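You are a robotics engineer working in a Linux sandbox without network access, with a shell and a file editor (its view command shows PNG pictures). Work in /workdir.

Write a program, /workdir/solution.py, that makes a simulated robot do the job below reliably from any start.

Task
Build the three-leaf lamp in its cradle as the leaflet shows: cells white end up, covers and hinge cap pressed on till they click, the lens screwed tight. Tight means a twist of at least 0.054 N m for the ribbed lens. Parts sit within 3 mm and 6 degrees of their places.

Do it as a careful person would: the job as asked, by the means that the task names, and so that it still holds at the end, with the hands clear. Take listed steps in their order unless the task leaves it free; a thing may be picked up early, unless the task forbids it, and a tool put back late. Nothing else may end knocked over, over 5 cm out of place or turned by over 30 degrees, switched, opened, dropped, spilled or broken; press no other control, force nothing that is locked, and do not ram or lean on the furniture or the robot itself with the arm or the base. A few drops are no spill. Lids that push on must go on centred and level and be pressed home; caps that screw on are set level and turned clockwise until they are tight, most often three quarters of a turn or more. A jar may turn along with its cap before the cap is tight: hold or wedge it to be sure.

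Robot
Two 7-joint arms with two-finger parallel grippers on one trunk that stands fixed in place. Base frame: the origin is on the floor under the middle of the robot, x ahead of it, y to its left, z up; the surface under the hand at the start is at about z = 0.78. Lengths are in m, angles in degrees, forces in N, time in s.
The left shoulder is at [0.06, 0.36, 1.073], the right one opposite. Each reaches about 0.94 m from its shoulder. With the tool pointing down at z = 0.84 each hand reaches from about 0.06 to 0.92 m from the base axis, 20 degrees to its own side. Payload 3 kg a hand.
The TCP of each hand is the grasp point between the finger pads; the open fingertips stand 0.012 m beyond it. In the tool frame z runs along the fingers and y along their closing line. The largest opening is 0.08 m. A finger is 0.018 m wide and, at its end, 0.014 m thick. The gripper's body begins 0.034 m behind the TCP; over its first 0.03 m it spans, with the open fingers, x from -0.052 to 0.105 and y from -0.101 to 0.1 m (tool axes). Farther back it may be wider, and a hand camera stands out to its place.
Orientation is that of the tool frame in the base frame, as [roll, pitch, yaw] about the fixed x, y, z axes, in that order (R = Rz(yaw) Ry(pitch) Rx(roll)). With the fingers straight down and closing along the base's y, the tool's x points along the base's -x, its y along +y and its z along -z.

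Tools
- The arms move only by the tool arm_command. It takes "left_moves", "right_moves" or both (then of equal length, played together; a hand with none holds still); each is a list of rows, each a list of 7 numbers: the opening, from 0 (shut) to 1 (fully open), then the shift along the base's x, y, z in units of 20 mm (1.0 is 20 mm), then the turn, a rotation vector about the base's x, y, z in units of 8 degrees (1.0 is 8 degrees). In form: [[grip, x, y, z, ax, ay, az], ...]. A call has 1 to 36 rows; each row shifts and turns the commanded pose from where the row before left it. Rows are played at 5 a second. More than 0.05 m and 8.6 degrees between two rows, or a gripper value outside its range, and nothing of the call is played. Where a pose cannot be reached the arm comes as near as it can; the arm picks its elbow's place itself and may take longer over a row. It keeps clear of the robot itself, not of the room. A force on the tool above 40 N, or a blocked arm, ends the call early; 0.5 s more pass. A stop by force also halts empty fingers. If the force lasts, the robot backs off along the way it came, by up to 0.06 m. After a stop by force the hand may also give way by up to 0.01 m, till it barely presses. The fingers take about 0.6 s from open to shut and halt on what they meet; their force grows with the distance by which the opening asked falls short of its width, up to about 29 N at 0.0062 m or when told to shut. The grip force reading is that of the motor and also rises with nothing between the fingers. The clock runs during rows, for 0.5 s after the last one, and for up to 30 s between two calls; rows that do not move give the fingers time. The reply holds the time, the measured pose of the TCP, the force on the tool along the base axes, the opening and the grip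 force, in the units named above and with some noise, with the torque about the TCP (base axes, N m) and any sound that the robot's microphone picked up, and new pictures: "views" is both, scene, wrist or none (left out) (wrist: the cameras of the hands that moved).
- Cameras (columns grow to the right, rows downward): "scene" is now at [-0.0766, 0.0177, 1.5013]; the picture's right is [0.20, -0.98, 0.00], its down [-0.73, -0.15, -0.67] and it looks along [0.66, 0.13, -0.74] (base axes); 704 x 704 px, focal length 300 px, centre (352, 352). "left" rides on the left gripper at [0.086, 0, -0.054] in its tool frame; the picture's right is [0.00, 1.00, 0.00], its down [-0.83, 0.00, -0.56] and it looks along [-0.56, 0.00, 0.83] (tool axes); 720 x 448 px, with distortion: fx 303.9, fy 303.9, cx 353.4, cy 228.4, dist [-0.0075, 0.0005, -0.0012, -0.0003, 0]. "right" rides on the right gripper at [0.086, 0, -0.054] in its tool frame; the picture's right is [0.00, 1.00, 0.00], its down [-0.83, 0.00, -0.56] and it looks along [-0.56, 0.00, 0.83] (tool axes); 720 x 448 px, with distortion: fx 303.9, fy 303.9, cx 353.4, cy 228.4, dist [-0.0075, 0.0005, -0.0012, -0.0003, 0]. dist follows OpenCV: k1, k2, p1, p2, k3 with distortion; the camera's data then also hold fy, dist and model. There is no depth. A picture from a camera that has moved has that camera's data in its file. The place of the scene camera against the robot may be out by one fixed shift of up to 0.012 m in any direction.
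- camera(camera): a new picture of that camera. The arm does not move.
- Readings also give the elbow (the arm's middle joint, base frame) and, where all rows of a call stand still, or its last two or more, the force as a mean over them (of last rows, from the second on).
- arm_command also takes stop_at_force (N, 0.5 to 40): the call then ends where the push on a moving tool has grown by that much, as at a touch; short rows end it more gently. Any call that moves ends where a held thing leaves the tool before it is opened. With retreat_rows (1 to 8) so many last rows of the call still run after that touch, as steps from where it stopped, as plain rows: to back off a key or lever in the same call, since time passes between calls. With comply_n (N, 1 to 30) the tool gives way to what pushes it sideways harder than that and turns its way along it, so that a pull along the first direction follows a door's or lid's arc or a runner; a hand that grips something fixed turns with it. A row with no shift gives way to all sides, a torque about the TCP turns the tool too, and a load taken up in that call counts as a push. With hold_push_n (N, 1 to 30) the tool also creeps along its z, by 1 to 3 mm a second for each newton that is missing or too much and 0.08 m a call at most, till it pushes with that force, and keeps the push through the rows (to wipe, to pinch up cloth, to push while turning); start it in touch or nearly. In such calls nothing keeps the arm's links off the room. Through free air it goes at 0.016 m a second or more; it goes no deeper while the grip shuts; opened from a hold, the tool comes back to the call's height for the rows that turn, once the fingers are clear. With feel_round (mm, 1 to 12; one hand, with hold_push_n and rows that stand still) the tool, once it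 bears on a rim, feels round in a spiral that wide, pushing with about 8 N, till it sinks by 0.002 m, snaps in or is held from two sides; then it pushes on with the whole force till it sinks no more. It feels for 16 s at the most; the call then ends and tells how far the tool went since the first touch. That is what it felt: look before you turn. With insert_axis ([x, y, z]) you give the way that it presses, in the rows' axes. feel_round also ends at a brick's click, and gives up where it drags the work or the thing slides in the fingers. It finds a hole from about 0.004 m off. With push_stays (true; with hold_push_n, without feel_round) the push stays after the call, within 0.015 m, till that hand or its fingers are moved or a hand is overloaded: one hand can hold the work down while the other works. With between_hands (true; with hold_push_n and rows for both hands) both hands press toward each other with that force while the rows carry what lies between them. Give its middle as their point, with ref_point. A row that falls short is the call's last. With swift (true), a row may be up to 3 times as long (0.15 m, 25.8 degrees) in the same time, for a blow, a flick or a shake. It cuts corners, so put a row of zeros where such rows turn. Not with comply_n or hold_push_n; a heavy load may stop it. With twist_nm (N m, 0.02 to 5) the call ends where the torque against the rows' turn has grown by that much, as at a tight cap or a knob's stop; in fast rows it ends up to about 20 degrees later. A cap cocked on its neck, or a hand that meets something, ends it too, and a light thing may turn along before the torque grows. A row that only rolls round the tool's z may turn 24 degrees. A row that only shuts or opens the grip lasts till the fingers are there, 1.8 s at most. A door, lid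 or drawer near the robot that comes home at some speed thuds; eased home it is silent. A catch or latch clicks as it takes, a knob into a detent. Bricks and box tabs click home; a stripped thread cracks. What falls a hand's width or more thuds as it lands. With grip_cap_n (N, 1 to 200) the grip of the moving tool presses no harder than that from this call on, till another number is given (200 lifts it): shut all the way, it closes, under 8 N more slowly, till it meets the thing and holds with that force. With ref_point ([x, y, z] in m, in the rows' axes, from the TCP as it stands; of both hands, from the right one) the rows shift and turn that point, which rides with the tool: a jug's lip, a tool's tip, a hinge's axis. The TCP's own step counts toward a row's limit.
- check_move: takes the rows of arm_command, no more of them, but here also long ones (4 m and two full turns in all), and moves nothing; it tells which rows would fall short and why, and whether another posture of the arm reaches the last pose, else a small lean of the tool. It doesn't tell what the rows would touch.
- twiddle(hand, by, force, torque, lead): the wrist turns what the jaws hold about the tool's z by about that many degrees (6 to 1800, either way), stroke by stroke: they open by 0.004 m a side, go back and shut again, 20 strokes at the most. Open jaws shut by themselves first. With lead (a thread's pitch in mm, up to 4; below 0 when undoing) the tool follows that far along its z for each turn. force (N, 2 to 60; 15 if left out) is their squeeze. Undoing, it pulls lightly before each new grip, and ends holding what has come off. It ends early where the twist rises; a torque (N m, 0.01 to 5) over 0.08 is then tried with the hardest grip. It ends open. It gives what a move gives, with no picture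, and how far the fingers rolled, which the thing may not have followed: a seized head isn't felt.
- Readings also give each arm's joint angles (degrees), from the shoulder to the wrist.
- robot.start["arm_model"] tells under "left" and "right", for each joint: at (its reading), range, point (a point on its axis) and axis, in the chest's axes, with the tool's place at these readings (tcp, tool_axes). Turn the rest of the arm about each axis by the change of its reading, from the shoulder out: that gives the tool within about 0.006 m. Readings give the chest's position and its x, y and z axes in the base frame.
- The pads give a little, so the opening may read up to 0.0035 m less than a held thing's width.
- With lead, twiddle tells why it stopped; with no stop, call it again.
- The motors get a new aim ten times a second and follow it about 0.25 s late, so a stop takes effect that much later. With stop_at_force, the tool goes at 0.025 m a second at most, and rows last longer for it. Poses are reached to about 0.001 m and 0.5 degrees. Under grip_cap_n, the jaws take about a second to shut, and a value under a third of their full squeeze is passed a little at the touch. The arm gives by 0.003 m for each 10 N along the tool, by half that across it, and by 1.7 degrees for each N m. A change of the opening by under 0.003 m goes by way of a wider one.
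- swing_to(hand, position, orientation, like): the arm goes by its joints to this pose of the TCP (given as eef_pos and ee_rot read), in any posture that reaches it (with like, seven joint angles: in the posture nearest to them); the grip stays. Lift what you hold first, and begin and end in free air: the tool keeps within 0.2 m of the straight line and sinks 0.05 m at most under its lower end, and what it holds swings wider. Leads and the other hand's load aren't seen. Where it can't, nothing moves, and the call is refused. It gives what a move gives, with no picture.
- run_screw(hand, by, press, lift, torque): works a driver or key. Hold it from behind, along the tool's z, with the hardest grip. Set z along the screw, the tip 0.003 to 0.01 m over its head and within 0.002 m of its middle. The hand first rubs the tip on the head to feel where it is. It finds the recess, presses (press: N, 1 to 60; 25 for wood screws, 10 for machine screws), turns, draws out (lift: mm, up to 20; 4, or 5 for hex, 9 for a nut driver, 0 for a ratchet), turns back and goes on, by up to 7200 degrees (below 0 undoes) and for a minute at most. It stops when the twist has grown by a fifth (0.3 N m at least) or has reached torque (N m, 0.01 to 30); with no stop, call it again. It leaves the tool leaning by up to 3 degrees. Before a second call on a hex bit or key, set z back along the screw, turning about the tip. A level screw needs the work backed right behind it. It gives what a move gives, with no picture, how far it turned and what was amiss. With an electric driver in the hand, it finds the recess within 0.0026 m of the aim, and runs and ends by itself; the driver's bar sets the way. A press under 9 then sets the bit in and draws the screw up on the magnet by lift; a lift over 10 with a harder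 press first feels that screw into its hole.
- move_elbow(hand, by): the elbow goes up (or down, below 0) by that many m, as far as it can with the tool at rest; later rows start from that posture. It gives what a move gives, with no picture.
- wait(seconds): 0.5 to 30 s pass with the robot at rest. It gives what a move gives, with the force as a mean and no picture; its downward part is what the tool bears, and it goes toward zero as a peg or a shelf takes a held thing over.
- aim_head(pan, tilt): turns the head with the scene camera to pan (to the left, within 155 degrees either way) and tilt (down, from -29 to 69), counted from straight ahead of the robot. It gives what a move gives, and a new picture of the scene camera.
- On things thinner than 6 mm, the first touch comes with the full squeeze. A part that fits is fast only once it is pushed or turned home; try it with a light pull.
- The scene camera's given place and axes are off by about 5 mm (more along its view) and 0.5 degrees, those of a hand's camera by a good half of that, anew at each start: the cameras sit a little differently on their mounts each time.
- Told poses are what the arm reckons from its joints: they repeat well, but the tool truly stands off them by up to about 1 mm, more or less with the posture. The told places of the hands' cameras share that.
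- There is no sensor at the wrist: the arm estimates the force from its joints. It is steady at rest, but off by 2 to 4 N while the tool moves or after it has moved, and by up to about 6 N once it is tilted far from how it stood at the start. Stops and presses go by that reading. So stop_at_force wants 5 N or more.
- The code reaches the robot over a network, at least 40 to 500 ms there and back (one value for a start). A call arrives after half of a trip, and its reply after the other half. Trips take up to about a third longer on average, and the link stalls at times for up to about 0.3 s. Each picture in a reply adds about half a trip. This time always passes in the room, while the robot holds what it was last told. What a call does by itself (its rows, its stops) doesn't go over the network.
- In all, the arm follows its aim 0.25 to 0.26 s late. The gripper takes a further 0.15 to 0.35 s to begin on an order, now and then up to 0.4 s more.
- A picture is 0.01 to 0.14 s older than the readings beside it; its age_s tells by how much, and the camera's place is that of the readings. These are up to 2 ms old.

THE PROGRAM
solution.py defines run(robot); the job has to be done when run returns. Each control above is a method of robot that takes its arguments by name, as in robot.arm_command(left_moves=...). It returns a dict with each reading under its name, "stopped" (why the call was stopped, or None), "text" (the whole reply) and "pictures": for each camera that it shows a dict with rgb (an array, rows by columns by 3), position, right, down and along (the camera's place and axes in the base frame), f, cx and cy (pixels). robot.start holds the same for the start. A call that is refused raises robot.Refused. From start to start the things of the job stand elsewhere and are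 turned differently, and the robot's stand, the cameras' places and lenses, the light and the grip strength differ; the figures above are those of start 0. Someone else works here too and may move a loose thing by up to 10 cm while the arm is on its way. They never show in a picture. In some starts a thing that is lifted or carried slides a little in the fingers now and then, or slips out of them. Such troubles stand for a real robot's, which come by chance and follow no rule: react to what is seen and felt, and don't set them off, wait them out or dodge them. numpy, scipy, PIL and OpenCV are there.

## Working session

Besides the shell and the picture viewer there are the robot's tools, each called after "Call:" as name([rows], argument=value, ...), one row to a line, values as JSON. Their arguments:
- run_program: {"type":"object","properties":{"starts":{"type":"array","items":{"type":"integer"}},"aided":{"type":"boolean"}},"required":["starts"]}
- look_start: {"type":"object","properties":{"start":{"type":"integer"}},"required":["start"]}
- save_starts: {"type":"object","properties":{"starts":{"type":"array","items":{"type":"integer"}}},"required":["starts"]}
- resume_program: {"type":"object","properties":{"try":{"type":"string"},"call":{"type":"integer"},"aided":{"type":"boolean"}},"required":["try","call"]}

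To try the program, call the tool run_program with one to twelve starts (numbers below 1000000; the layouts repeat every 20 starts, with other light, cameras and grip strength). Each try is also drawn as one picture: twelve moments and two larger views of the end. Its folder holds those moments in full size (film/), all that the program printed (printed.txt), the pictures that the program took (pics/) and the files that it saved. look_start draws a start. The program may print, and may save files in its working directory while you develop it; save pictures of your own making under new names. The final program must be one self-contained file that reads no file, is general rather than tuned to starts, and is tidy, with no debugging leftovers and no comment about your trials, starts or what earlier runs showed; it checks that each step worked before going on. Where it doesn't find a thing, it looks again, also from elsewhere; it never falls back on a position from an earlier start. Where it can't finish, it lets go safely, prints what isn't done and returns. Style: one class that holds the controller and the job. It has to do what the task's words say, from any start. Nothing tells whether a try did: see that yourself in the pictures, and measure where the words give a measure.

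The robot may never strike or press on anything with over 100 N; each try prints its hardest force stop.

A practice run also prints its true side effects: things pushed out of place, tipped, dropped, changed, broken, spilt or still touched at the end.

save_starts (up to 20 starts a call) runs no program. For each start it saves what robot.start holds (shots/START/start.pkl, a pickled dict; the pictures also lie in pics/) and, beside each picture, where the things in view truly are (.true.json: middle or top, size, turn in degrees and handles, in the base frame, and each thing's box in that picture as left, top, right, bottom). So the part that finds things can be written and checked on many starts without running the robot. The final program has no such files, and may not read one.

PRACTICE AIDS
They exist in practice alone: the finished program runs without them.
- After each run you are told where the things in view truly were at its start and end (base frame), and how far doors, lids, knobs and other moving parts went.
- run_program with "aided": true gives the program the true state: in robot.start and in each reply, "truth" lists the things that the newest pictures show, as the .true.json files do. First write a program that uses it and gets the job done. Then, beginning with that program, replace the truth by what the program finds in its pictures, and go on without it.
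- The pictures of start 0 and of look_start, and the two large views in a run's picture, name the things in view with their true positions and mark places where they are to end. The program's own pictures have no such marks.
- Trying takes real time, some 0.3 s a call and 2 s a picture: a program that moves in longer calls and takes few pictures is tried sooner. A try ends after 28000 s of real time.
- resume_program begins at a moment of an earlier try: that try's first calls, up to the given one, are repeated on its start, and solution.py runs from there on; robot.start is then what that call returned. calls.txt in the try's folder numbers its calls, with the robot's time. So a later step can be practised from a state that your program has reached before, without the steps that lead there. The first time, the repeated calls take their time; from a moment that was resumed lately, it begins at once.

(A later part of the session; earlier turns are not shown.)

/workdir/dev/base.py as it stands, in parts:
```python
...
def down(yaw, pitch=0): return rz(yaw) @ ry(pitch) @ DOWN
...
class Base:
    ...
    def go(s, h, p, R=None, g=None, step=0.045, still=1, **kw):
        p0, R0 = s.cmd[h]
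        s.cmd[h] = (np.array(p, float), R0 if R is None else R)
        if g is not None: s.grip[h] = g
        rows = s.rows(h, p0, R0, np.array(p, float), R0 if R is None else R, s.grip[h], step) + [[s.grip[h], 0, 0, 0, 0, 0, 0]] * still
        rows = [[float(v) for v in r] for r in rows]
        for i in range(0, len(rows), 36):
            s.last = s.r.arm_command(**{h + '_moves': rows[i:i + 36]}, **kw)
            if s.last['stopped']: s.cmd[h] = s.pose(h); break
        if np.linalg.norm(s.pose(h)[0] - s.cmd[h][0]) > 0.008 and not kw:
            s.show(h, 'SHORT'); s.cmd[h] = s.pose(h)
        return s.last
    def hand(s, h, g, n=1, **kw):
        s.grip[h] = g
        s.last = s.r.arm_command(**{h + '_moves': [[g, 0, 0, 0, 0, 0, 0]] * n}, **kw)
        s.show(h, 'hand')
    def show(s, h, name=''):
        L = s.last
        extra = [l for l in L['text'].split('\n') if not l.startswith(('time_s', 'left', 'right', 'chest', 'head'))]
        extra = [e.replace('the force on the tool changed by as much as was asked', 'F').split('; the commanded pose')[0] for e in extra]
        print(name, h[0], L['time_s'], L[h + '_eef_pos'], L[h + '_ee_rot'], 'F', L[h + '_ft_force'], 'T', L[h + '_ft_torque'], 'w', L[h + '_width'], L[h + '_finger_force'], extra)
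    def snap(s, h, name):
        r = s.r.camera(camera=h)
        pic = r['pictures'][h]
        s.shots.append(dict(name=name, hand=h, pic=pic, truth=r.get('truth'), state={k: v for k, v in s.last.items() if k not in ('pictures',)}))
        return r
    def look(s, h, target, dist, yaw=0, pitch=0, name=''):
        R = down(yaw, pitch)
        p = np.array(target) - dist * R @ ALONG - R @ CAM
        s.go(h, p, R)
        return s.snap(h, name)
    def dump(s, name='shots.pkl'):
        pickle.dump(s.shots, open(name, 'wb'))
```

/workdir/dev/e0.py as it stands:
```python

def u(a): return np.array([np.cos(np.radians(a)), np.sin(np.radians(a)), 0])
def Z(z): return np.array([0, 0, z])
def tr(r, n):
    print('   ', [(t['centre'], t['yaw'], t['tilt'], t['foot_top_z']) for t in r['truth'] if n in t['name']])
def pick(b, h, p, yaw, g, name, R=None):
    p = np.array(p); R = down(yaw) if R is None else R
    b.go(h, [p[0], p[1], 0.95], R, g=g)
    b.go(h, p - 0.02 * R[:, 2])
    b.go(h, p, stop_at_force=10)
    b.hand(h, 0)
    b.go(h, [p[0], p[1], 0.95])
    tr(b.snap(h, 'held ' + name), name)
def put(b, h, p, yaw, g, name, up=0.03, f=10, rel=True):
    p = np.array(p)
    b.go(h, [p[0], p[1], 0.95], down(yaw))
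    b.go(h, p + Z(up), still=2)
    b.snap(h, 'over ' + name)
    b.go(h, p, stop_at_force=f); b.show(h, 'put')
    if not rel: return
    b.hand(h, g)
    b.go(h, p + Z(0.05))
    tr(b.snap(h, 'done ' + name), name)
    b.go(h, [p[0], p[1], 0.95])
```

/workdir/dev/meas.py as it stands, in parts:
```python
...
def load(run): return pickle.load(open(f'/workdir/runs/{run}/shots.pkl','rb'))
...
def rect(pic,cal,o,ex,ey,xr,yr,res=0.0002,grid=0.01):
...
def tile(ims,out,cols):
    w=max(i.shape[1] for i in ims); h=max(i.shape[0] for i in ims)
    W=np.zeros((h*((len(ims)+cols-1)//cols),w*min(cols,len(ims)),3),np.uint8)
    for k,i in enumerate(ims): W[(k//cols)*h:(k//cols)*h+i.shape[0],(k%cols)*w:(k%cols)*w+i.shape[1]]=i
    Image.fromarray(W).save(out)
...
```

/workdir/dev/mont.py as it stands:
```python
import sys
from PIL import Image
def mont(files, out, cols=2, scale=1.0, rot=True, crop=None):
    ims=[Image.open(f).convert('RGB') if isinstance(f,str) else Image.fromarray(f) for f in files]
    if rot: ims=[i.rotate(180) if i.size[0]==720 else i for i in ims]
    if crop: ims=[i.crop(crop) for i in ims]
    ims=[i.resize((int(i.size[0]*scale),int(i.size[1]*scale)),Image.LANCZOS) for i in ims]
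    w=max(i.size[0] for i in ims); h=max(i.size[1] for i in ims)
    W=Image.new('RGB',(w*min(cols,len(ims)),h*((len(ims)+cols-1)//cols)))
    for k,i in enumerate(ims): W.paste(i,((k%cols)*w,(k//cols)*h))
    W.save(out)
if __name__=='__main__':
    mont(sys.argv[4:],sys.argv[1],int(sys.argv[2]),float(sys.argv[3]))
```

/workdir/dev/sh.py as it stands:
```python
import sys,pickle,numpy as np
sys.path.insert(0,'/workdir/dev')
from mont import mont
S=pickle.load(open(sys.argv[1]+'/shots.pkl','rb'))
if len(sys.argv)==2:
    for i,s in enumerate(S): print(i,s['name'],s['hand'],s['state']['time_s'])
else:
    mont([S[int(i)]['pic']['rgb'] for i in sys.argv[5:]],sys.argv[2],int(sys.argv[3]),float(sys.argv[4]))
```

Call:
resume_program(try="005_start12", call=103, aided=true)

```text
start 12: the program ran to its end; ended at 209 s after 53 calls; force stops 0; side effects: none; picture: runs/007_start12/film.png
truly, at the start (base frame, m): orange hub middle [0.689, 0.21, 0.825], turned -70.0 degrees; purple cell middle [0.553, 0.245, 0.813], turned -90.0 degrees; grey leaf middle [0.515, 0.325, 0.794], turned 106.0 degrees; light strip middle [0.547, -0.205, 0.8], turned -90.0 degrees; purple cell middle [0.553, 0.2, 0.813], turned -90.0 degrees; grey leaf middle [0.625, 0.315, 0.794], turned 90.0 degrees; light strip middle [0.625, -0.205, 0.8], turned -90.0 degrees; purple cell middle [0.553, 0.155, 0.813], turned -90.0 degrees; grey leaf middle [0.814, 0.386, 0.787], turned -126.0 degrees; light strip middle [0.703, -0.205, 0.8], turned -90.0 degrees; opal cover middle [0.522, -0.395, 0.79], turned 178.0 degrees; opal cover middle [0.626, -0.288, 0.794], turned -179.0 degrees; opal cover middle [0.626, -0.403, 0.792], turned 119.0 degrees; orange hinge cap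 middle [0.693, 0.096, 0.801], turned -90.0 degrees; ribbed lens middle [0.799, -0.317, 0.793], turned -98.0 degrees; lamp cradle middle [0.622, 0.0, 0.825], turned -90.0 degrees
truly, at the end (base frame, m): orange hub middle [0.608, 0.0, 0.833], turned -90.0 degrees; purple cell middle [0.587, 0.0, 0.857], turned -89.0 degrees; grey leaf middle [0.561, 0.068, 0.863], turned 120.0 degrees; light strip middle [0.547, -0.205, 0.8], turned -90.0 degrees; purple cell middle [0.608, -0.012, 0.857], turned -146.0 degrees; grey leaf middle [0.681, 0.0, 0.863], turned 0.0 degrees; light strip middle [0.683, -0.001, 0.867], turned 1.0 degrees; purple cell middle [0.608, 0.012, 0.857], turned -28.0 degrees; grey leaf middle [0.561, -0.068, 0.863], turned -120.0 degrees; light strip middle [0.557, 0.074, 0.862], turned -60.0 degrees; opal cover middle [0.522, -0.395, 0.79], turned 178.0 degrees; opal cover middle [0.626, -0.288, 0.794], turned -179.0 degrees; opal cover middle [0.626, -0.403, 0.792], turned 119.0 degrees; orange hinge cap middle [0.693, 0.096, 0.801], turned -90.0 degrees; ribbed lens middle [0.799, -0.317, 0.793], turned -98.0 degrees; lamp cradle middle [0.622, 0.0, 0.825], turned -90.0 degrees
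truly, parts that move: green press button slides from 0 (shut) to 5 (open) mm: -0 at the start, -0 to -0 on the way, -0 at the end
.863], 0.0, 0, [0.857, 0.87]), ([0.56, -0.069, 0.863], -120.0, 0, [0.857, 0.87])]
 l 146.6 [0.5583, 0.0732, 0.8744] [-179.6, -0.1, -60.1] F [-0.5, -2.1, 1.5] T [0.27, 0.19, 0.02] w 0.0392 30.4 ['stopped in row 2 (left hand): F']
hand l 147.7 [0.5583, 0.0732, 0.8744] [-179.6, -0.1, -60.1] F [-0.2, -2.4, 0.9] T [0.3, 0.21, 0.02] w 0.0496 0.1 []
    [([0.56, 0.07, 0.867], 120.0, 6, [0.856, 0.879]), ([0.68, 0.0, 0.863], 0.0, 0, [0.857, 0.87]), ([0.561, -0.069, 0.863], -120.0, 0, [0.857, 0.87])]
hand r 161.6 [0.5473, -0.2055, 0.8337] [179.2, 0.4, 179.8] F [-1.2, -0.2, 4.1] T [0.42, -0.06, 0.15] w 0.0 22.2 []
    [([0.547, -0.205, 0.8], -90.0, 0, [0.797, 0.802]), ([0.625, -0.205, 0.8], -90.0, 0, [0.797, 0.802]), ([0.703, -0.205, 0.8], -90.0, 0, [0.797, 0.802])]
put r 167.9 [0.5564, -0.0743, 0.8718] [-178.7, -0.4, 149.8] F [-0.8, -1.7, 5.4] T [0.05, -0.01, 0.16] w 0.0 22.7 []
hand r 169.3 [0.5562, -0.0746, 0.8734] [-178.7, -0.5, 149.8] F [-0.9, -2.7, 4.1] T [0.16, -0.03, 0.06] w 0.0155 0.0 []
    [([0.547, -0.205, 0.8], -90.0, 0, [0.797, 0.802]), ([0.625, -0.205, 0.8], -90.0, 0, [0.797, 0.802]), ([0.703, -0.205, 0.8], -90.0, 0, [0.797, 0.802])]
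hand r 177.3 [0.6243, -0.205, 0.8114] [-178.6, -0.5, 179.8] F [0.8, 0.6, 3.5] T [0.15, 0.06, 0.05] w 0.007 29.6 []
    [([0.547, -0.205, 0.8], -90.0, 0, [0.797, 0.802]), ([0.626, -0.206, 0.938], -90.0, 2, [0.934, 0.942]), ([0.703, -0.205, 0.8], -90.0, 0, [0.797, 0.802])]
put r 185.3 [0.6859, 0.0007, 0.8816] [-178.7, -0.6, -90.0] F [0.9, 0.2, 0.7] T [-0.01, -0.03, 0.16] w 0.007 30.1 ['stopped in row 1 (right hand): F']
hand r 186.8 [0.6856, 0.0006, 0.8813] [-178.4, -0.6, -90.0] F [0.5, -0.2, 1.5] T [-0.01, 0.0, 0.24] w 0.0159 0.0 []
    [([0.547, -0.205, 0.8], -90.0, 0, [0.797, 0.802]), ([0.684, 0.0, 0.867], 0.0, 8, [0.86, 0.875]), ([0.703, -0.205, 0.8], -90.0, 0, [0.797, 0.802])]
hand r 196.1 [0.7028, -0.2058, 0.811] [-179.9, 0.1, 179.6] F [0.5, 0.3, 0.5] T [0.0, -0.1, 0.06] w 0.007 30.6 []
    [([0.547, -0.205, 0.8], -90.0, 0, [0.797, 0.802]), ([0.684, 0.0, 0.867], 0.0, 8, [0.86, 0.875]), ([0.703, -0.207, 0.938], -91.0, 0, [0.935, 0.941])]
put r 203.3 [0.5569, 0.0745, 0.8731] [-179.8, 0.1, -150.4] F [-2.0, -1.4, 8.0] T [-0.12, -0.03, 0.09] w 0.007 30.7 []
hand r 204.9 [0.5568, 0.0745, 0.8732] [-179.8, 0.1, -150.4] F [0.4, 0.2, -0.2] T [-0.17, -0.1, 0.06] w 0.0159 0.0 []
    [([0.547, -0.205, 0.8], -90.0, 0, [0.797, 0.802]), ([0.683, -0.001, 0.867], 1.0, 8, [0.86, 0.875]), ([0.557, 0.074, 0.862], -60.0, 0, [0.86, 0.865])]
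```

```bash
cd /workdir && head -4 runs/007_start12/printed.txt | cut -c1-250; python3 dev/sh.py runs/007_start12 v/a.png 2 1.0 5 6 7 8 9 11; cd dev; python3 -c "
from meas import *
S=load('003_start0'); cal=pickle.load(open('cal0.pkl','rb'))['left']
a=rect(S[14]['pic'],cal,[.603,.465,0.801],[0,1,0],[-1,0,0],(-0.055,0.055),(-0.025,0.025),0.00013,0.005)
b=rect(S[13]['pic'],cal,[.603,.465,0.801],[0,1,0],[-1,0,0],(-0.055,0.055),(-0.035,0.025),0.00013,0.005)
c=rect(S[20]['pic'],np.zeros(6),[.525,-.055,0.7986],[0,1,0],[-1,0,0],(-0.055,0.055),(-0.025,0.025),0.00013,0.005)
d=rect(S[25]['pic'],np.zeros(6),[.448,-.157,0.800],[np.cos(.942),np.sin(.942),0],[-np.sin(.942),np.cos(.942),0],(-0.055,0.055),(-0.025,0.035),0.00013,0.005)
tile([a,c,b,d],'../v/b.png',2)
"
```

```text
hand l 145.4 [0.5581, 0.0731, 0.8746] [-179.6, -0.2, -60.1] F [0.1, -3.2, -2.7] T [0.39, 0.14, 0.01] w 0.0392 30.3 []
    [([0.56, 0.07, 0.867], 120.0, 6, [0.856, 0.879]), ([0.68, 0.0, 0.863], 0.0, 0, [0.857, 0.87]), ([0.56, -0.069, 0.863], -120.0, 0, [0.857, 0.87])]
 l 146.6 [0.5583, 0.0732, 0.8744] [-179.6, -0.1, -60.1] F [-0.5, -2.1, 1.5] T [0.27, 0.19, 0.02] w 0.0392 30.4 ['stopped in row 2 (left hand): F']
hand l 147.7 [0.5583, 0.0732, 0.8744] [-179.6, -0.1, -60.1] F [-0.2, -2.4, 0.9] T [0.3, 0.21, 0.02] w 0.0496 0.1 []
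```

View /workdir/v/a.png

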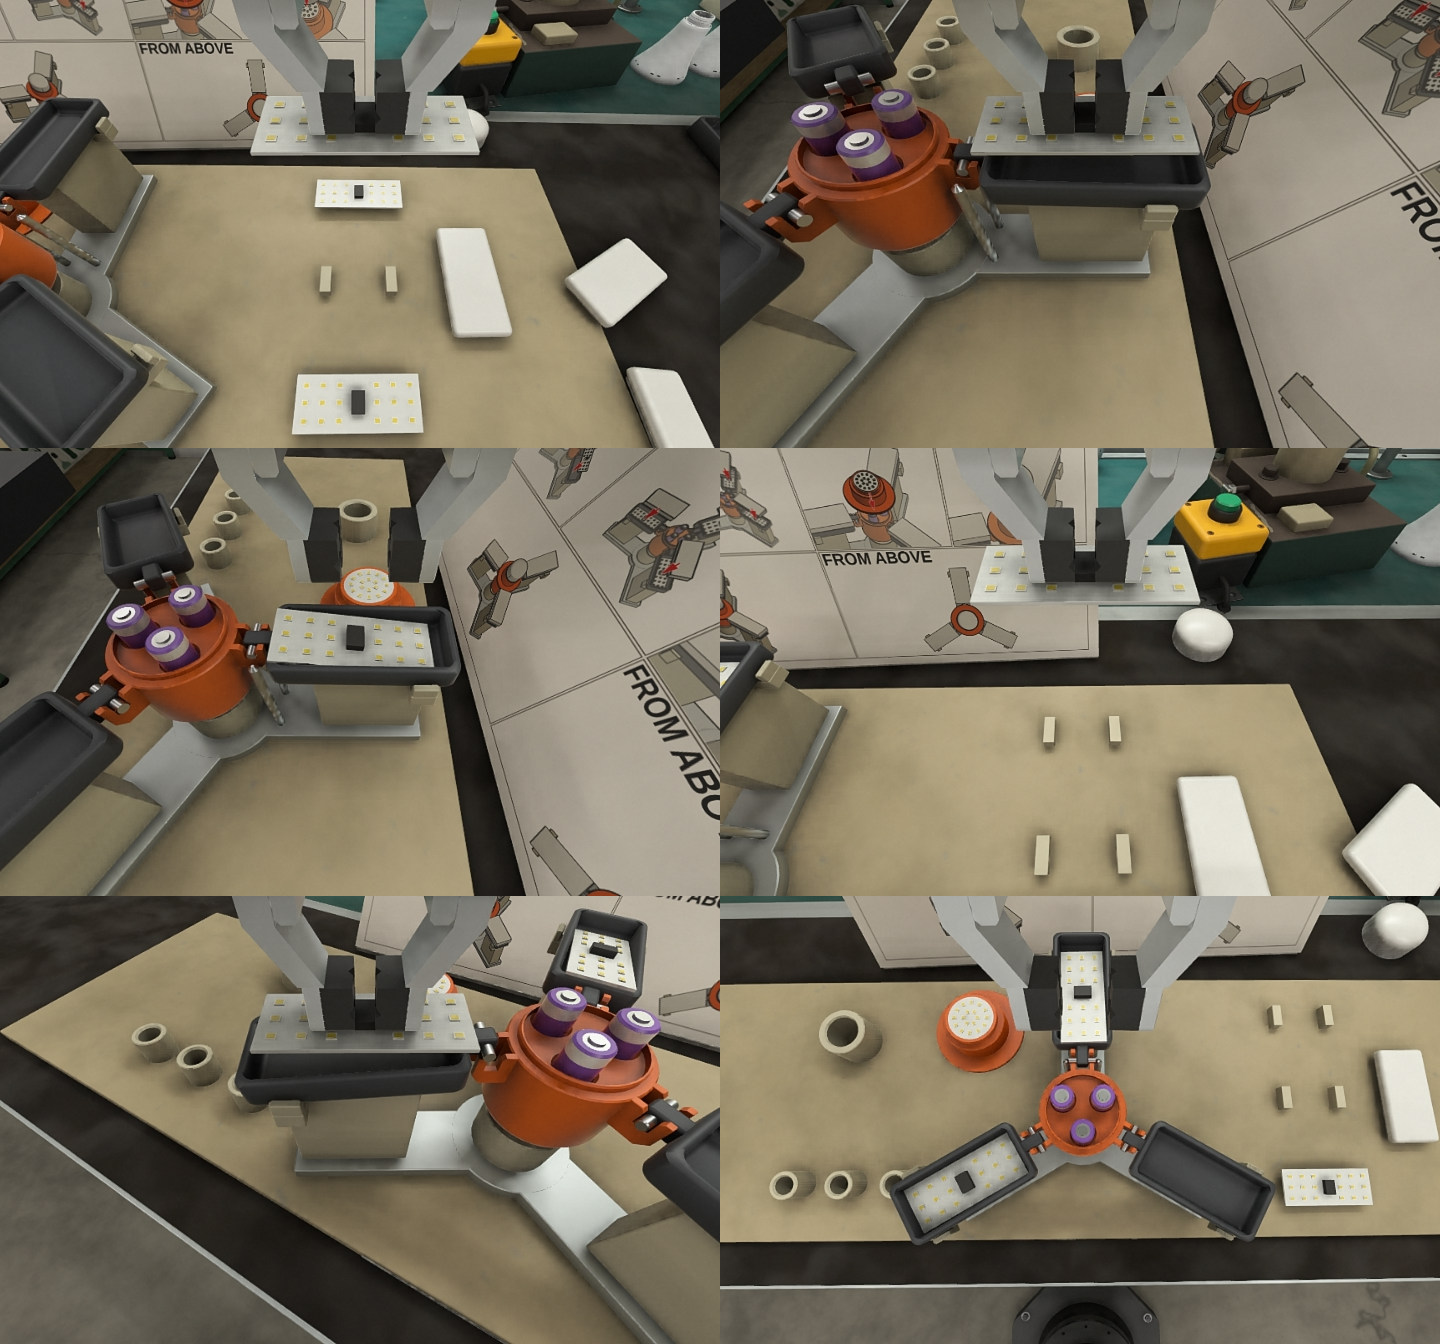

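View /workdir/v/b.png

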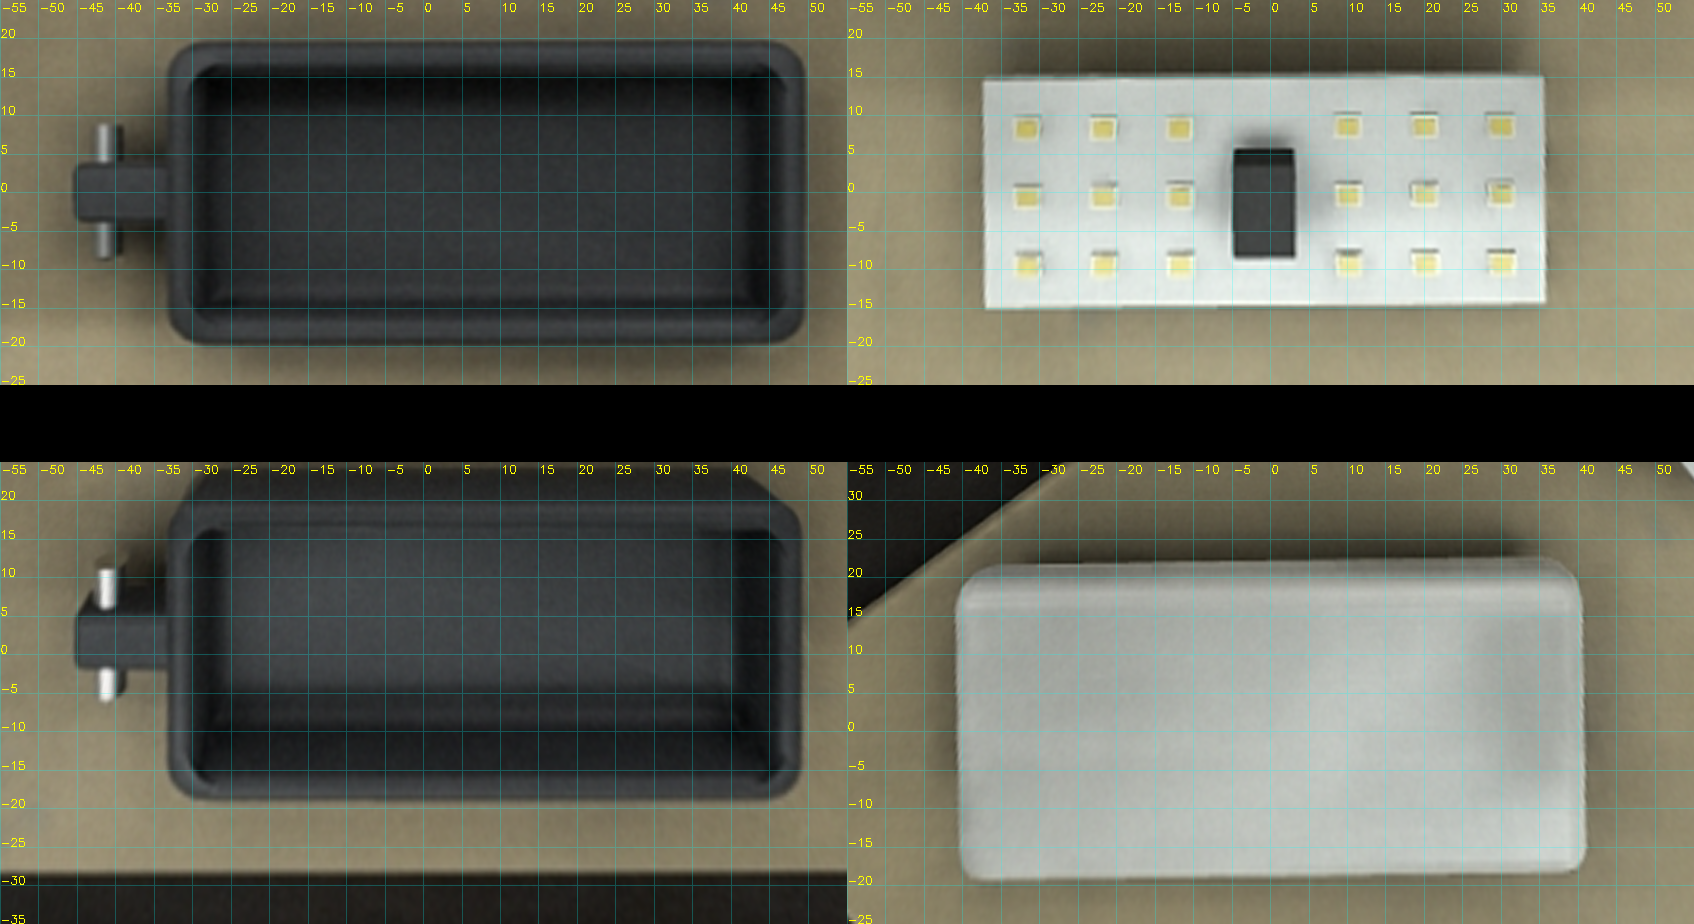

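```bash
cd /workdir && tail -2 runs/007_start12/calls.txt; cat > dev/e1.py <<'EOF'
def run(robot):
    b = Base(robot)
    C = np.array([0.6005, 0.0, 0])
    h = 'right'
    b.go(h, [0.683, -0.001, 0.92], down(90), g=0.3)
    b.go(h, [0.683, -0.001, 0.8795], stop_at_force=8); b.hand(h, 0)
    b.go(h, [0.683, -0.001, 0.886]); b.go(h, [0.6868, 0.0, 0.886]); b.go(h, [0.6868, 0, 0.871], stop_at_force=8); b.hand(h, 0.2)
    b.go(h, [0.6868, 0.0, 0.95])
    pick(b, h, [0.547, -0.205, 0.8065], 90, 0.55, 'strip')
    put(b, h, C + 0.0855 * u(240) + Z(0.8825), 60, 0.5, 'strip', 0.02)
    # cover 1
    pick(b, h, [0.626, -0.288, 0.8055], 1, 0.7, 'cover')
    b.go(h, [0.5, -0.15, 1.02], down(0))
    P = np.array([0.5, -0.15, 1.01])
    b.go('left', [0.5, 0.2, 1.0], down(-90, -66))
    b.look('left', P, 0.25, -90, -66, 'side')
    b.go(h, [0.5, -0.15, 1.02], down(90)); b.snap('left', 'side')
    b.go('left', [0.45, 0.45, 1.05], down(0))
    p = C + 0.0862 * u(0)
    put(b, h, p + Z(0.875), 0, 0.62, 'cover', 0.025, f=8, rel=False)
    tr(b.snap(h, 'x'), 'cover')
    for k in range(10):
        b.go(h, b.cmd[h][0] - Z(0.001), still=2); b.show(h)
        if 'click' in b.last['text'] or b.last[h + '_ft_force'][2] > 33: break
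    b.hand(h, 0.62)
    b.go(h, p + Z(0.93)); tr(b.snap(h, 'x'), 'cover')
    b.dump()
EOF
cat dev/base.py dev/e0.py dev/e1.py > solution.py
```

```text
155 208.9 s arm_command
156 209.0 s camera
```

Call:
resume_program(try="007_start12", call=156, aided=true)

```text
start 12: the program ran to its end; ended at 280 s after 53 calls; force stops 0; side effects: none; picture: runs/008_start12/film.png
truly, at the start (base frame, m): orange hub middle [0.689, 0.21, 0.825], turned -70.0 degrees; purple cell middle [0.553, 0.245, 0.813], turned -90.0 degrees; grey leaf middle [0.515, 0.325, 0.794], turned 106.0 degrees; light strip middle [0.547, -0.205, 0.8], turned -90.0 degrees; purple cell middle [0.553, 0.2, 0.813], turned -90.0 degrees; grey leaf middle [0.625, 0.315, 0.794], turned 90.0 degrees; light strip middle [0.625, -0.205, 0.8], turned -90.0 degrees; purple cell middle [0.553, 0.155, 0.813], turned -90.0 degrees; grey leaf middle [0.814, 0.386, 0.787], turned -126.0 degrees; light strip middle [0.703, -0.205, 0.8], turned -90.0 degrees; opal cover middle [0.522, -0.395, 0.79], turned 178.0 degrees; opal cover middle [0.626, -0.288, 0.794], turned -179.0 degrees; opal cover middle [0.626, -0.403, 0.792], turned 119.0 degrees; orange hinge cap middle [0.693, 0.096, 0.801], turned -90.0 degrees; ribbed lens middle [0.799, -0.317, 0.793], turned -98.0 degrees; lamp cradle middle [0.622, 0.0, 0.825], turned -90.0 degrees
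truly, at the end (base frame, m): orange hub middle [0.607, 0.0, 0.834], turned -90.0 degrees; purple cell middle [0.586, 0.0, 0.857], turned -89.0 degrees; grey leaf middle [0.561, 0.069, 0.863], turned 119.0 degrees; light strip middle [0.558, -0.074, 0.862], turned -118.0 degrees; purple cell middle [0.607, -0.012, 0.857], turned -146.0 degrees; grey leaf middle [0.679, 0.0, 0.863], turned 0.0 degrees; light strip middle [0.68, 0.001, 0.868], turned 0.0 degrees; purple cell middle [0.607, 0.013, 0.857], turned -29.0 degrees; grey leaf middle [0.561, -0.069, 0.863], turned -119.0 degrees; light strip middle [0.558, 0.075, 0.862], turned -61.0 degrees; opal cover middle [0.522, -0.395, 0.79], turned 178.0 degrees; opal cover middle [0.689, -0.001, 0.877], turned 179.0 degrees; opal cover middle [0.626, -0.403, 0.792], turned 119.0 degrees; orange hinge cap middle [0.693, 0.096, 0.801], turned -90.0 degrees; ribbed lens middle [0.799, -0.317, 0.793], turned -98.0 degrees; lamp cradle middle [0.622, 0.0, 0.825], turned -90.0 degrees
truly, parts that move: green press button slides from 0 (shut) to 5 (open) mm: -0 at the start, -0 to -0 on the way, -0 at the end
 r 234.6 [0.5571, -0.0746, 0.8822] [-179.6, 0.0, -120.1] F [-0.1, 0.1, -0.1] T [-0.05, -0.1, 0.04] w 0.0403 0.1 []
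    [([0.558, -0.074, 0.862], -118.0, 0, [0.86, 0.865]), ([0.68, 0.0, 0.868], 0.0, 8, [0.86, 0.876]), ([0.558, 0.075, 0.862], -61.0, 0, [0.86, 0.865])]
hand r 243.8 [0.625, -0.2882, 0.8055] [-179.9, 0.1, -179.0] F [0.5, -0.4, -0.1] T [0.05, -0.13, 0.01] w 0.0392 29.9 []
    [([0.522, -0.395, 0.79], 178.0, 17, [0.778, 0.802]), ([0.626, -0.29, 0.94], -179.0, 1, [0.933, 0.946]), ([0.626, -0.403, 0.792], 119.0, 7, [0.779, 0.804])]
put r 265.8 [0.6867, 0.0, 0.8875] [-179.6, 0.2, 179.7] F [0.0, 0.7, 0.1] T [-0.08, -0.08, 0.05] w 0.0392 30.3 ['stopped in row 1 (right hand): F']
    [([0.522, -0.395, 0.79], 178.0, 17, [0.778, 0.802]), ([0.689, -0.002, 0.877], 179.0, 1, [0.87, 0.884]), ([0.626, -0.403, 0.792], 119.0, 7, [0.779, 0.804])]
 r 267.1 [0.6859, -0.0001, 0.8874] [-179.6, 0.2, 179.7] F [-0.3, 0.5, 2.8] T [-0.03, -0.13, 0.06] w 0.0392 29.8 []
 r 268.3 [0.6859, -0.0001, 0.8873] [-179.7, 0.2, 179.7] F [-1.1, 0.2, 4.3] T [-0.01, -0.12, 0.11] w 0.0392 29.9 []
 r 269.4 [0.686, -0.0001, 0.8873] [-179.7, 0.2, 179.8] F [-1.8, -0.2, 6.0] T [-0.01, -0.12, 0.11] w 0.0392 29.9 []
 r 270.6 [0.6861, 0.0, 0.8873] [-179.8, 0.2, 179.8] F [-2.0, -0.5, 7.8] T [0.0, -0.05, 0.13] w 0.0392 29.3 []
 r 271.8 [0.6864, 0.0002, 0.8873] [-179.8, 0.2, 179.8] F [-2.4, -0.7, 9.5] T [0.01, -0.06, 0.11] w 0.0392 30.1 []
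 r 272.9 [0.6868, 0.0005, 0.8874] [-179.8, 0.2, 179.8] F [-2.9, -1.0, 11.2] T [0.07, 0.0, 0.14] w 0.0392 30.4 []
 r 274.1 [0.6867, 0.0005, 0.8874] [-180.0, 0.3, 179.7] F [-0.9, 0.6, 12.0] T [0.12, -0.03, 0.1] w 0.0392 29.9 []
 r 275.3 [0.6867, 0.0005, 0.8874] [-180.0, 0.3, 179.8] F [-1.5, 0.2, 13.7] T [0.12, -0.02, 0.1] w 0.0392 29.7 []
SHORT r 276.4 [0.6868, 0.0005, 0.8874] [-180.0, 0.3, 179.8] F [-2.3, -0.4, 15.4] T [0.16, -0.01, 0.1] w 0.0392 29.6 []
 r 276.4 [0.6868, 0.0005, 0.8874] [-180.0, 0.3, 179.8] F [-2.3, -0.4, 15.4] T [0.16, -0.01, 0.1] w 0.0392 29.6 []
 r 277.6 [0.6869, 0.0005, 0.8871] [179.9, 0.4, 179.8] F [-2.6, -0.5, 16.9] T [0.15, -0.03, 0.09] w 0.0392 30.3 []
hand r 279.2 [0.6868, 0.0006, 0.887] [179.9, 0.4, 179.8] F [-0.6, 0.9, 0.7] T [0.12, -0.14, 0.08] w 0.0492 0.0 []
SHORT r 280.4 [0.6859, -0.0008, 0.9209] [-179.7, 0.2, 179.8] F [-0.1, 0.8, 0.8] T [0.14, 0.05, 0.14] w 0.0492 0.0 []
    [([0.522, -0.395, 0.79], 178.0, 17, [0.778, 0.802]), ([0.689, -0.001, 0.877], 179.0, 1, [0.869, 0.885]), ([0.626, -0.403, 0.792], 119.0, 7, [0.779, 0.804])]
```

```bash
cd /workdir && head -9 runs/008_start12/printed.txt | cut -c1-230; cd dev; python3 -c "
from meas import *
S=load('008_start12'); C=pickle.load(open('cal12.pkl','rb'))
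print([s['name'] for s in S])
def tool(s,h='right'):
    return np.array(s['state'][h+'_eef_pos']),Rot.from_euler('xyz',s['state'][h+'_ee_rot'],degrees=True).as_matrix()
p,R=tool(S[4]); a=rect(S[4]['pic'],C['left'],p+[0,0.02,0],R[:,0],-R[:,2],(-0.048,0.048),(-0.03,0.01),0.00013,0.005)
p,R=tool(S[5]); b=rect(S[5]['pic'],C['left'],p+[0,0.04,0],R[:,1],-R[:,2],(-0.048,0.048),(-0.03,0.01),0.00013,0.005)
tile([a,b]+[S[i]['pic']['rgb'][::-1,::-1] for i in (1,2,6,8)],'../v/a.png',2)
"
```

```text
hand r 215.8 [0.6846, -0.0007, 0.8825] [-179.9, -0.2, -89.9] F [-0.6, 0.5, 6.3] T [0.06, -0.11, -0.09] w 0.0 22.4 []
hand r 220.1 [0.6873, 0.0, 0.8828] [179.9, -0.3, -89.9] F [1.0, 0.2, 1.0] T [-0.05, 0.06, 0.22] w 0.0159 0.1 []
hand r 227.3 [0.5454, -0.2051, 0.8059] [-179.8, 0.0, -90.4] F [-0.9, 1.0, -0.2] T [-0.07, -0.23, 0.02] w 0.0285 30.0 []
    [([0.547, -0.204, 0.945], -91.0, 8, [0.94, 0.95]), ([0.68, 0.0, 0.868], 0.0, 8, [0.86, 0.876]), ([0.558, 0.075, 0.862], -61.0, 0, [0.86, 0.865])]
put r 233.6 [0.5571, -0.0746, 0.8821] [-179.6, 0.0, -120.1] F [0.2, 0.3, -0.2] T [-0.08, -0.1, 0.02] w 0.0285 29.8 []
hand r 234.6 [0.5571, -0.0746, 0.8822] [-179.6, 0.0, -120.1] F [-0.1, 0.1, -0.1] T [-0.05, -0.1, 0.04] w 0.0403 0.1 []
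    [([0.558, -0.074, 0.862], -118.0, 0, [0.86, 0.865]), ([0.68, 0.0, 0.868], 0.0, 8, [0.86, 0.876]), ([0.558, 0.075, 0.862], -61.0, 0, [0.86, 0.865])]
hand r 243.8 [0.625, -0.2882, 0.8055] [-179.9, 0.1, -179.0] F [0.5, -0.4, -0.1] T [0.05, -0.13, 0.01] w 0.0392 29.9 []
    [([0.522, -0.395, 0.79], 178.0, 17, [0.778, 0.802]), ([0.626, -0.29, 0.94], -179.0, 1, [0.933, 0.946]), ([0.626, -0.403, 0.792], 119.0, 7, [0.779, 0.804])]
['held strip', 'over strip', 'done strip', 'held cover', 'side', 'side', 'over cover', 'x', 'x']
```

View /workdir/v/a.png

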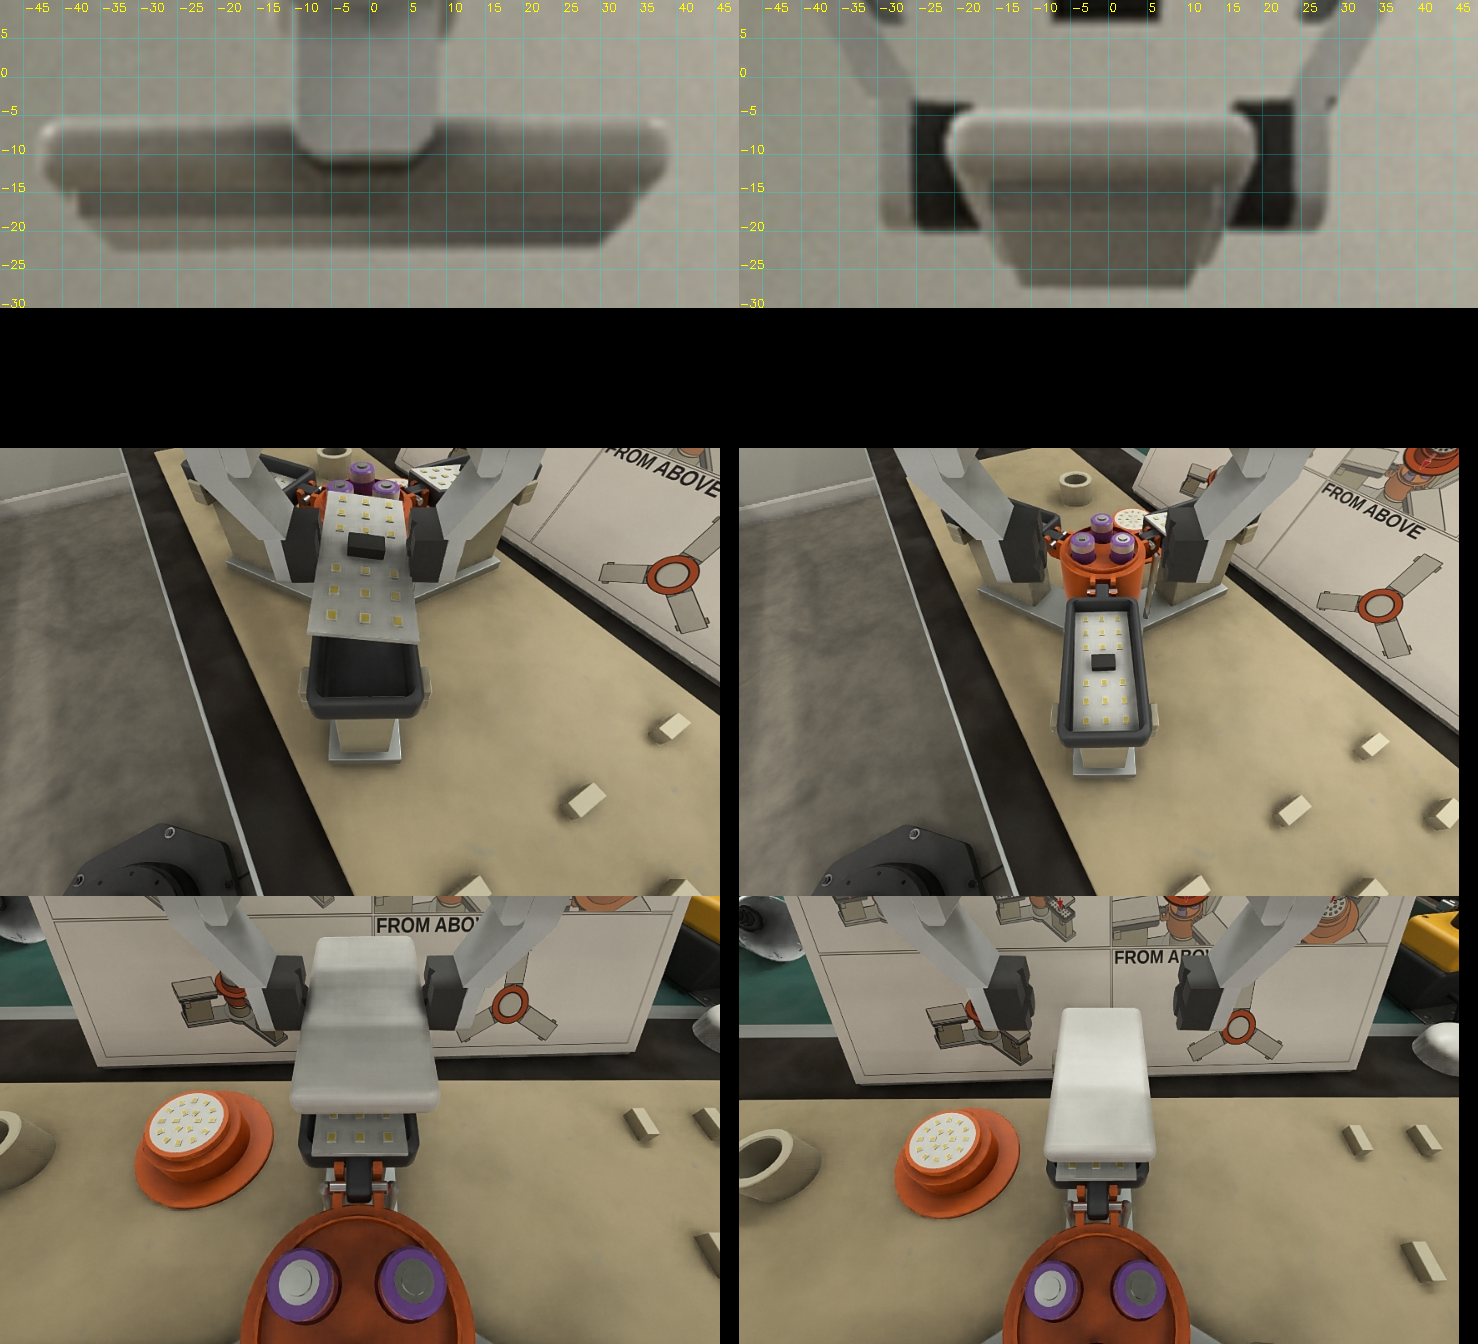

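```bash
cd /workdir && tail -1 runs/008_start12/calls.txt; sed -i 's/> 0.008 and not kw/> 0.02 and not kw/' dev/base.py; cat > dev/e1.py <<'EOF'
def press(b, h, n, d=0.002):
    for k in range(n):
        b.go(h, b.cmd[h][0] - Z(d), still=0); b.show(h)
        if 'click' in b.last['text'] or b.last[h + '_ft_force'][2] > 33: break
def run(robot):
    b = Base(robot)
    C = np.array([0.6005, 0.0, 0])
    h = 'right'
    pick(b, h, [0.689, -0.001, 0.8885], -1, 0.7, 'cover')
    p = np.array([0.5578, -0.0747, 0])
    put(b, h, p + Z(0.875), 61, 0.62, 'cover', 0.025, f=8, rel=False)
    tr(b.snap(h, 'x'), 'cover')
    press(b, h, 10)
    b.hand(h, 0.62)
    b.go(h, p + Z(0.93)); tr(b.snap(h, 'x'), 'cover')
    # slide the far strip in with a fingertip
    b.go(h, [0.668, 0, 0.93], down(90), g=0)
    b.go(h, [0.668, 0, 0.875], stop_at_force=6); b.show(h)
    b.go(h, b.cmd[h][0] + [0.008, 0, 0], step=0.002); b.show(h)
    b.go(h, [0.675, 0, 0.95]); tr(b.snap(h, 'x'), 'strip')
    b.go(h, [0.45, -0.4, 1.05], down(0))
    b.dump()
    h = 'left'
    pick(b, h, [0.693, 0.096, 0.84], 0, 0.9, 'cap') if 0 else None
    b.go(h, [0.693, 0.096, 0.96], down(-90), g=0.9)
    b.snap(h, 'cap')
    b.go(h, [0.693, 0.096, 0.81], stop_at_force=8); b.show(h)
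    b.snap(h, 'cap')
    b.dump()
EOF
cat dev/base.py dev/e0.py dev/e1.py > solution.py
```

```text
209 280.4 s camera
```

Call:
resume_program(try="008_start12", call=209, aided=true)

```text
start 12: the program ran to its end; ended at 326 s after 34 calls; force stops 0; side effects: none; picture: runs/009_start12/film.png
truly, at the start (base frame, m): orange hub middle [0.689, 0.21, 0.825], turned -70.0 degrees; purple cell middle [0.553, 0.245, 0.813], turned -90.0 degrees; grey leaf middle [0.515, 0.325, 0.794], turned 106.0 degrees; light strip middle [0.547, -0.205, 0.8], turned -90.0 degrees; purple cell middle [0.553, 0.2, 0.813], turned -90.0 degrees; grey leaf middle [0.625, 0.315, 0.794], turned 90.0 degrees; light strip middle [0.625, -0.205, 0.8], turned -90.0 degrees; purple cell middle [0.553, 0.155, 0.813], turned -90.0 degrees; grey leaf middle [0.814, 0.386, 0.787], turned -126.0 degrees; light strip middle [0.703, -0.205, 0.8], turned -90.0 degrees; opal cover middle [0.522, -0.395, 0.79], turned 178.0 degrees; opal cover middle [0.626, -0.288, 0.794], turned -179.0 degrees; opal cover middle [0.626, -0.403, 0.792], turned 119.0 degrees; orange hinge cap middle [0.693, 0.096, 0.801], turned -90.0 degrees; ribbed lens middle [0.799, -0.317, 0.793], turned -98.0 degrees; lamp cradle middle [0.622, 0.0, 0.825], turned -90.0 degrees
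truly, at the end (base frame, m): orange hub middle [0.608, 0.0, 0.833], turned -89.0 degrees; purple cell middle [0.587, 0.0, 0.857], turned -89.0 degrees; grey leaf middle [0.561, 0.068, 0.863], turned 120.0 degrees; purple cell middle [0.609, -0.012, 0.857], turned -144.0 degrees; grey leaf middle [0.681, 0.001, 0.863], turned 0.0 degrees; light strip middle [0.688, 0.0, 0.862], turned 0.0 degrees; purple cell middle [0.608, 0.013, 0.857], turned -28.0 degrees; grey leaf middle [0.563, -0.069, 0.863], turned -120.0 degrees; light strip middle [0.558, 0.075, 0.862], turned -60.0 degrees; opal cover middle [0.522, -0.395, 0.79], turned 178.0 degrees; opal cover middle [0.559, -0.075, 0.872], turned -120.0 degrees; opal cover middle [0.626, -0.403, 0.792], turned 119.0 degrees; orange hinge cap middle [0.693, 0.096, 0.801], turned -90.0 degrees; ribbed lens middle [0.799, -0.317, 0.793], turned -98.0 degrees; beige kit board middle [0.625, 0.0, 0.796], turned -90.0 degrees; lamp cradle middle [0.623, 0.0, 0.825], turned -90.0 degrees
9.0] F [-0.7, 0.2, 1.5] T [0.01, -0.03, 0.2] w 0.0392 29.8 []
    [([0.522, -0.395, 0.79], 178.0, 17, [0.778, 0.802]), ([0.689, -0.002, 0.938], 179.0, 1, [0.931, 0.946]), ([0.626, -0.403, 0.792], 119.0, 7, [0.779, 0.804])]
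put r 292.9 [0.5581, -0.0732, 0.8843] [180.0, 0.0, -119.1] F [0.5, -0.3, 0.5] T [0.13, -0.02, 0.14] w 0.0392 29.4 ['heard: snap', 'stopped in row 1 (right hand): F']
    [([0.522, -0.395, 0.79], 178.0, 16, [0.778, 0.802]), ([0.558, -0.076, 0.873], -119.0, 1, [0.865, 0.88]), ([0.626, -0.403, 0.792], 119.0, 7, [0.779, 0.804])]
 r 293.8 [0.5581, -0.0735, 0.8841] [180.0, 0.2, -119.1] F [-0.3, 0.8, 3.7] T [0.21, -0.01, 0.15] w 0.0392 30.1 []
 r 294.6 [0.5582, -0.0736, 0.8839] [180.0, 0.4, -119.2] F [-2.0, 0.2, 7.7] T [0.31, -0.03, 0.14] w 0.0392 29.9 []
 r 295.3 [0.5583, -0.0735, 0.8838] [180.0, 0.4, -119.2] F [-3.7, -0.6, 12.6] T [0.32, 0.02, 0.12] w 0.0392 30.0 []
 r 296.1 [0.5583, -0.0735, 0.8839] [180.0, 0.4, -119.3] F [-4.0, -1.1, 14.7] T [0.3, 0.04, 0.06] w 0.0392 29.8 []
 r 296.9 [0.5585, -0.0733, 0.8839] [179.9, 0.4, -119.3] F [-5.1, -1.8, 19.0] T [0.24, 0.11, 0.01] w 0.0392 30.1 []
 r 297.6 [0.5586, -0.0731, 0.8838] [-179.9, 0.4, -119.3] F [-3.6, -2.3, 22.2] T [0.23, 0.12, 0.06] w 0.0392 30.2 []
 r 298.4 [0.5589, -0.0729, 0.8835] [-179.8, 0.4, -119.3] F [-4.8, -3.3, 26.2] T [0.21, 0.09, 0.03] w 0.0392 29.8 []
 r 299.2 [0.559, -0.0726, 0.8827] [-179.7, 0.4, -119.2] F [-6.2, -4.0, 29.6] T [0.12, 0.06, -0.04] w 0.0392 29.6 []
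 r 299.9 [0.5591, -0.0722, 0.8819] [-179.7, 0.4, -119.2] F [-6.2, -2.7, 30.7] T [0.21, 0.11, 0.03] w 0.0392 30.2 []
 r 300.9 [0.5592, -0.0721, 0.8817] [-179.8, 0.4, -119.2] F [-7.9, -3.8, 34.5] T [0.21, 0.18, 0.03] w 0.0392 29.9 []
hand r 303.3 [0.5594, -0.0719, 0.882] [-179.8, 0.4, -119.2] F [-0.2, -1.4, -0.1] T [0.28, -0.13, 0.05] w 0.0492 0.1 []
    [([0.522, -0.395, 0.79], 178.0, 16, [0.778, 0.802]), ([0.559, -0.075, 0.872], -120.0, 0, [0.866, 0.879]), ([0.626, -0.403, 0.792], 119.0, 7, [0.779, 0.804])]
 r 309.1 [0.6684, -0.0002, 0.8827] [179.9, -0.2, -90.0] F [0.0, -0.1, 1.5] T [0.01, -0.07, 0.18] w 0.0 23.7 ['stopped in row 3 (right hand): F']
 r 310.8 [0.6763, -0.0, 0.882] [179.8, -0.3, -90.0] F [-2.1, 0.5, -0.1] T [-0.04, -0.24, 0.19] w 0.0 23.5 []
    [([0.559, -0.075, 0.862], -120.0, 0, [0.86, 0.865]), ([0.688, 0.0, 0.862], 0.0, 0, [0.86, 0.865]), ([0.558, 0.075, 0.862], -60.0, 0, [0.86, 0.865])]
 l 325.5 [0.6929, 0.0961, 0.81] [179.9, 0.0, 90.1] F [-1.0, -2.6, -2.0] T [0.28, -0.09, 0.17] w 0.0722 0.2 []
```

```bash
cd /workdir && cat > dev/e1.py <<'EOF'
def press(b, h, n, d=0.002):
    for k in range(n):
        b.go(h, b.cmd[h][0] - Z(d), still=0); b.show(h)
        if 'snap' in b.last['text'] or b.last[h + '_ft_force'][2] > 33: break
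def side(b, h, o, P):
    sg = 1 if o == 'left' else -1
    b.go(h, P + Z(0.01), down(0))
    b.go(o, P + [0, sg * 0.35, 0], down(-sg * 90, -60))
    b.look(o, P, 0.24, -sg * 90, -60, 'side')
    b.go(h, P + Z(0.07)); b.snap(o, 'side')
    b.go(o, P + [0, sg * 0.35, 0.02])
    b.go(o, [0.45, sg * 0.45, 1.05], down(0))
def run(robot):
    b = Base(robot)
    C = np.array([0.6012, 0.0003, 0])
    h = 'left'
    b.go(h, [0.693, 0.096, 0.805], stop_at_force=8); b.show(h)
    b.hand(h, 0); b.snap(h, 'held')
    b.go(h, [0.693, 0.096, 0.96]); tr(b.snap(h, 'held'), 'cap')
    side(b, h, 'right', np.array([0.5, 0.1, 1.0]))
    put(b, h, C + Z(0.880), 0, 0.8, 'cap', 0.03, f=6, rel=False)
    tr(b.snap(h, 'x'), 'cap')
    if 'snap' not in b.last['text']: press(b, h, 10)
    b.hand(h, 0.8)
    b.go(h, C + Z(0.94)); tr(b.snap(h, 'x'), 'cap')
    b.go(h, [0.45, 0.45, 1.05])
    h = 'right'
    b.look(h, [0.799, -0.317, 0.795], 0.13, 0, 0, 'lens')
    b.go(h, [0.75, -0.317, 0.95])
    pick(b, h, [0.799, -0.317, 0.797], 0, 0.9, 'lens')
    side(b, h, 'left', np.array([0.5, -0.1, 1.0]))
    put(b, h, C + Z(0.89), 150, 0.8, 'lens', 0.03, f=6, rel=False)
    tr(b.snap(h, 'x'), 'lens')
    b.dump()
EOF
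cat dev/base.py dev/e0.py dev/e1.py > solution.py
```

```text
(no output)
```

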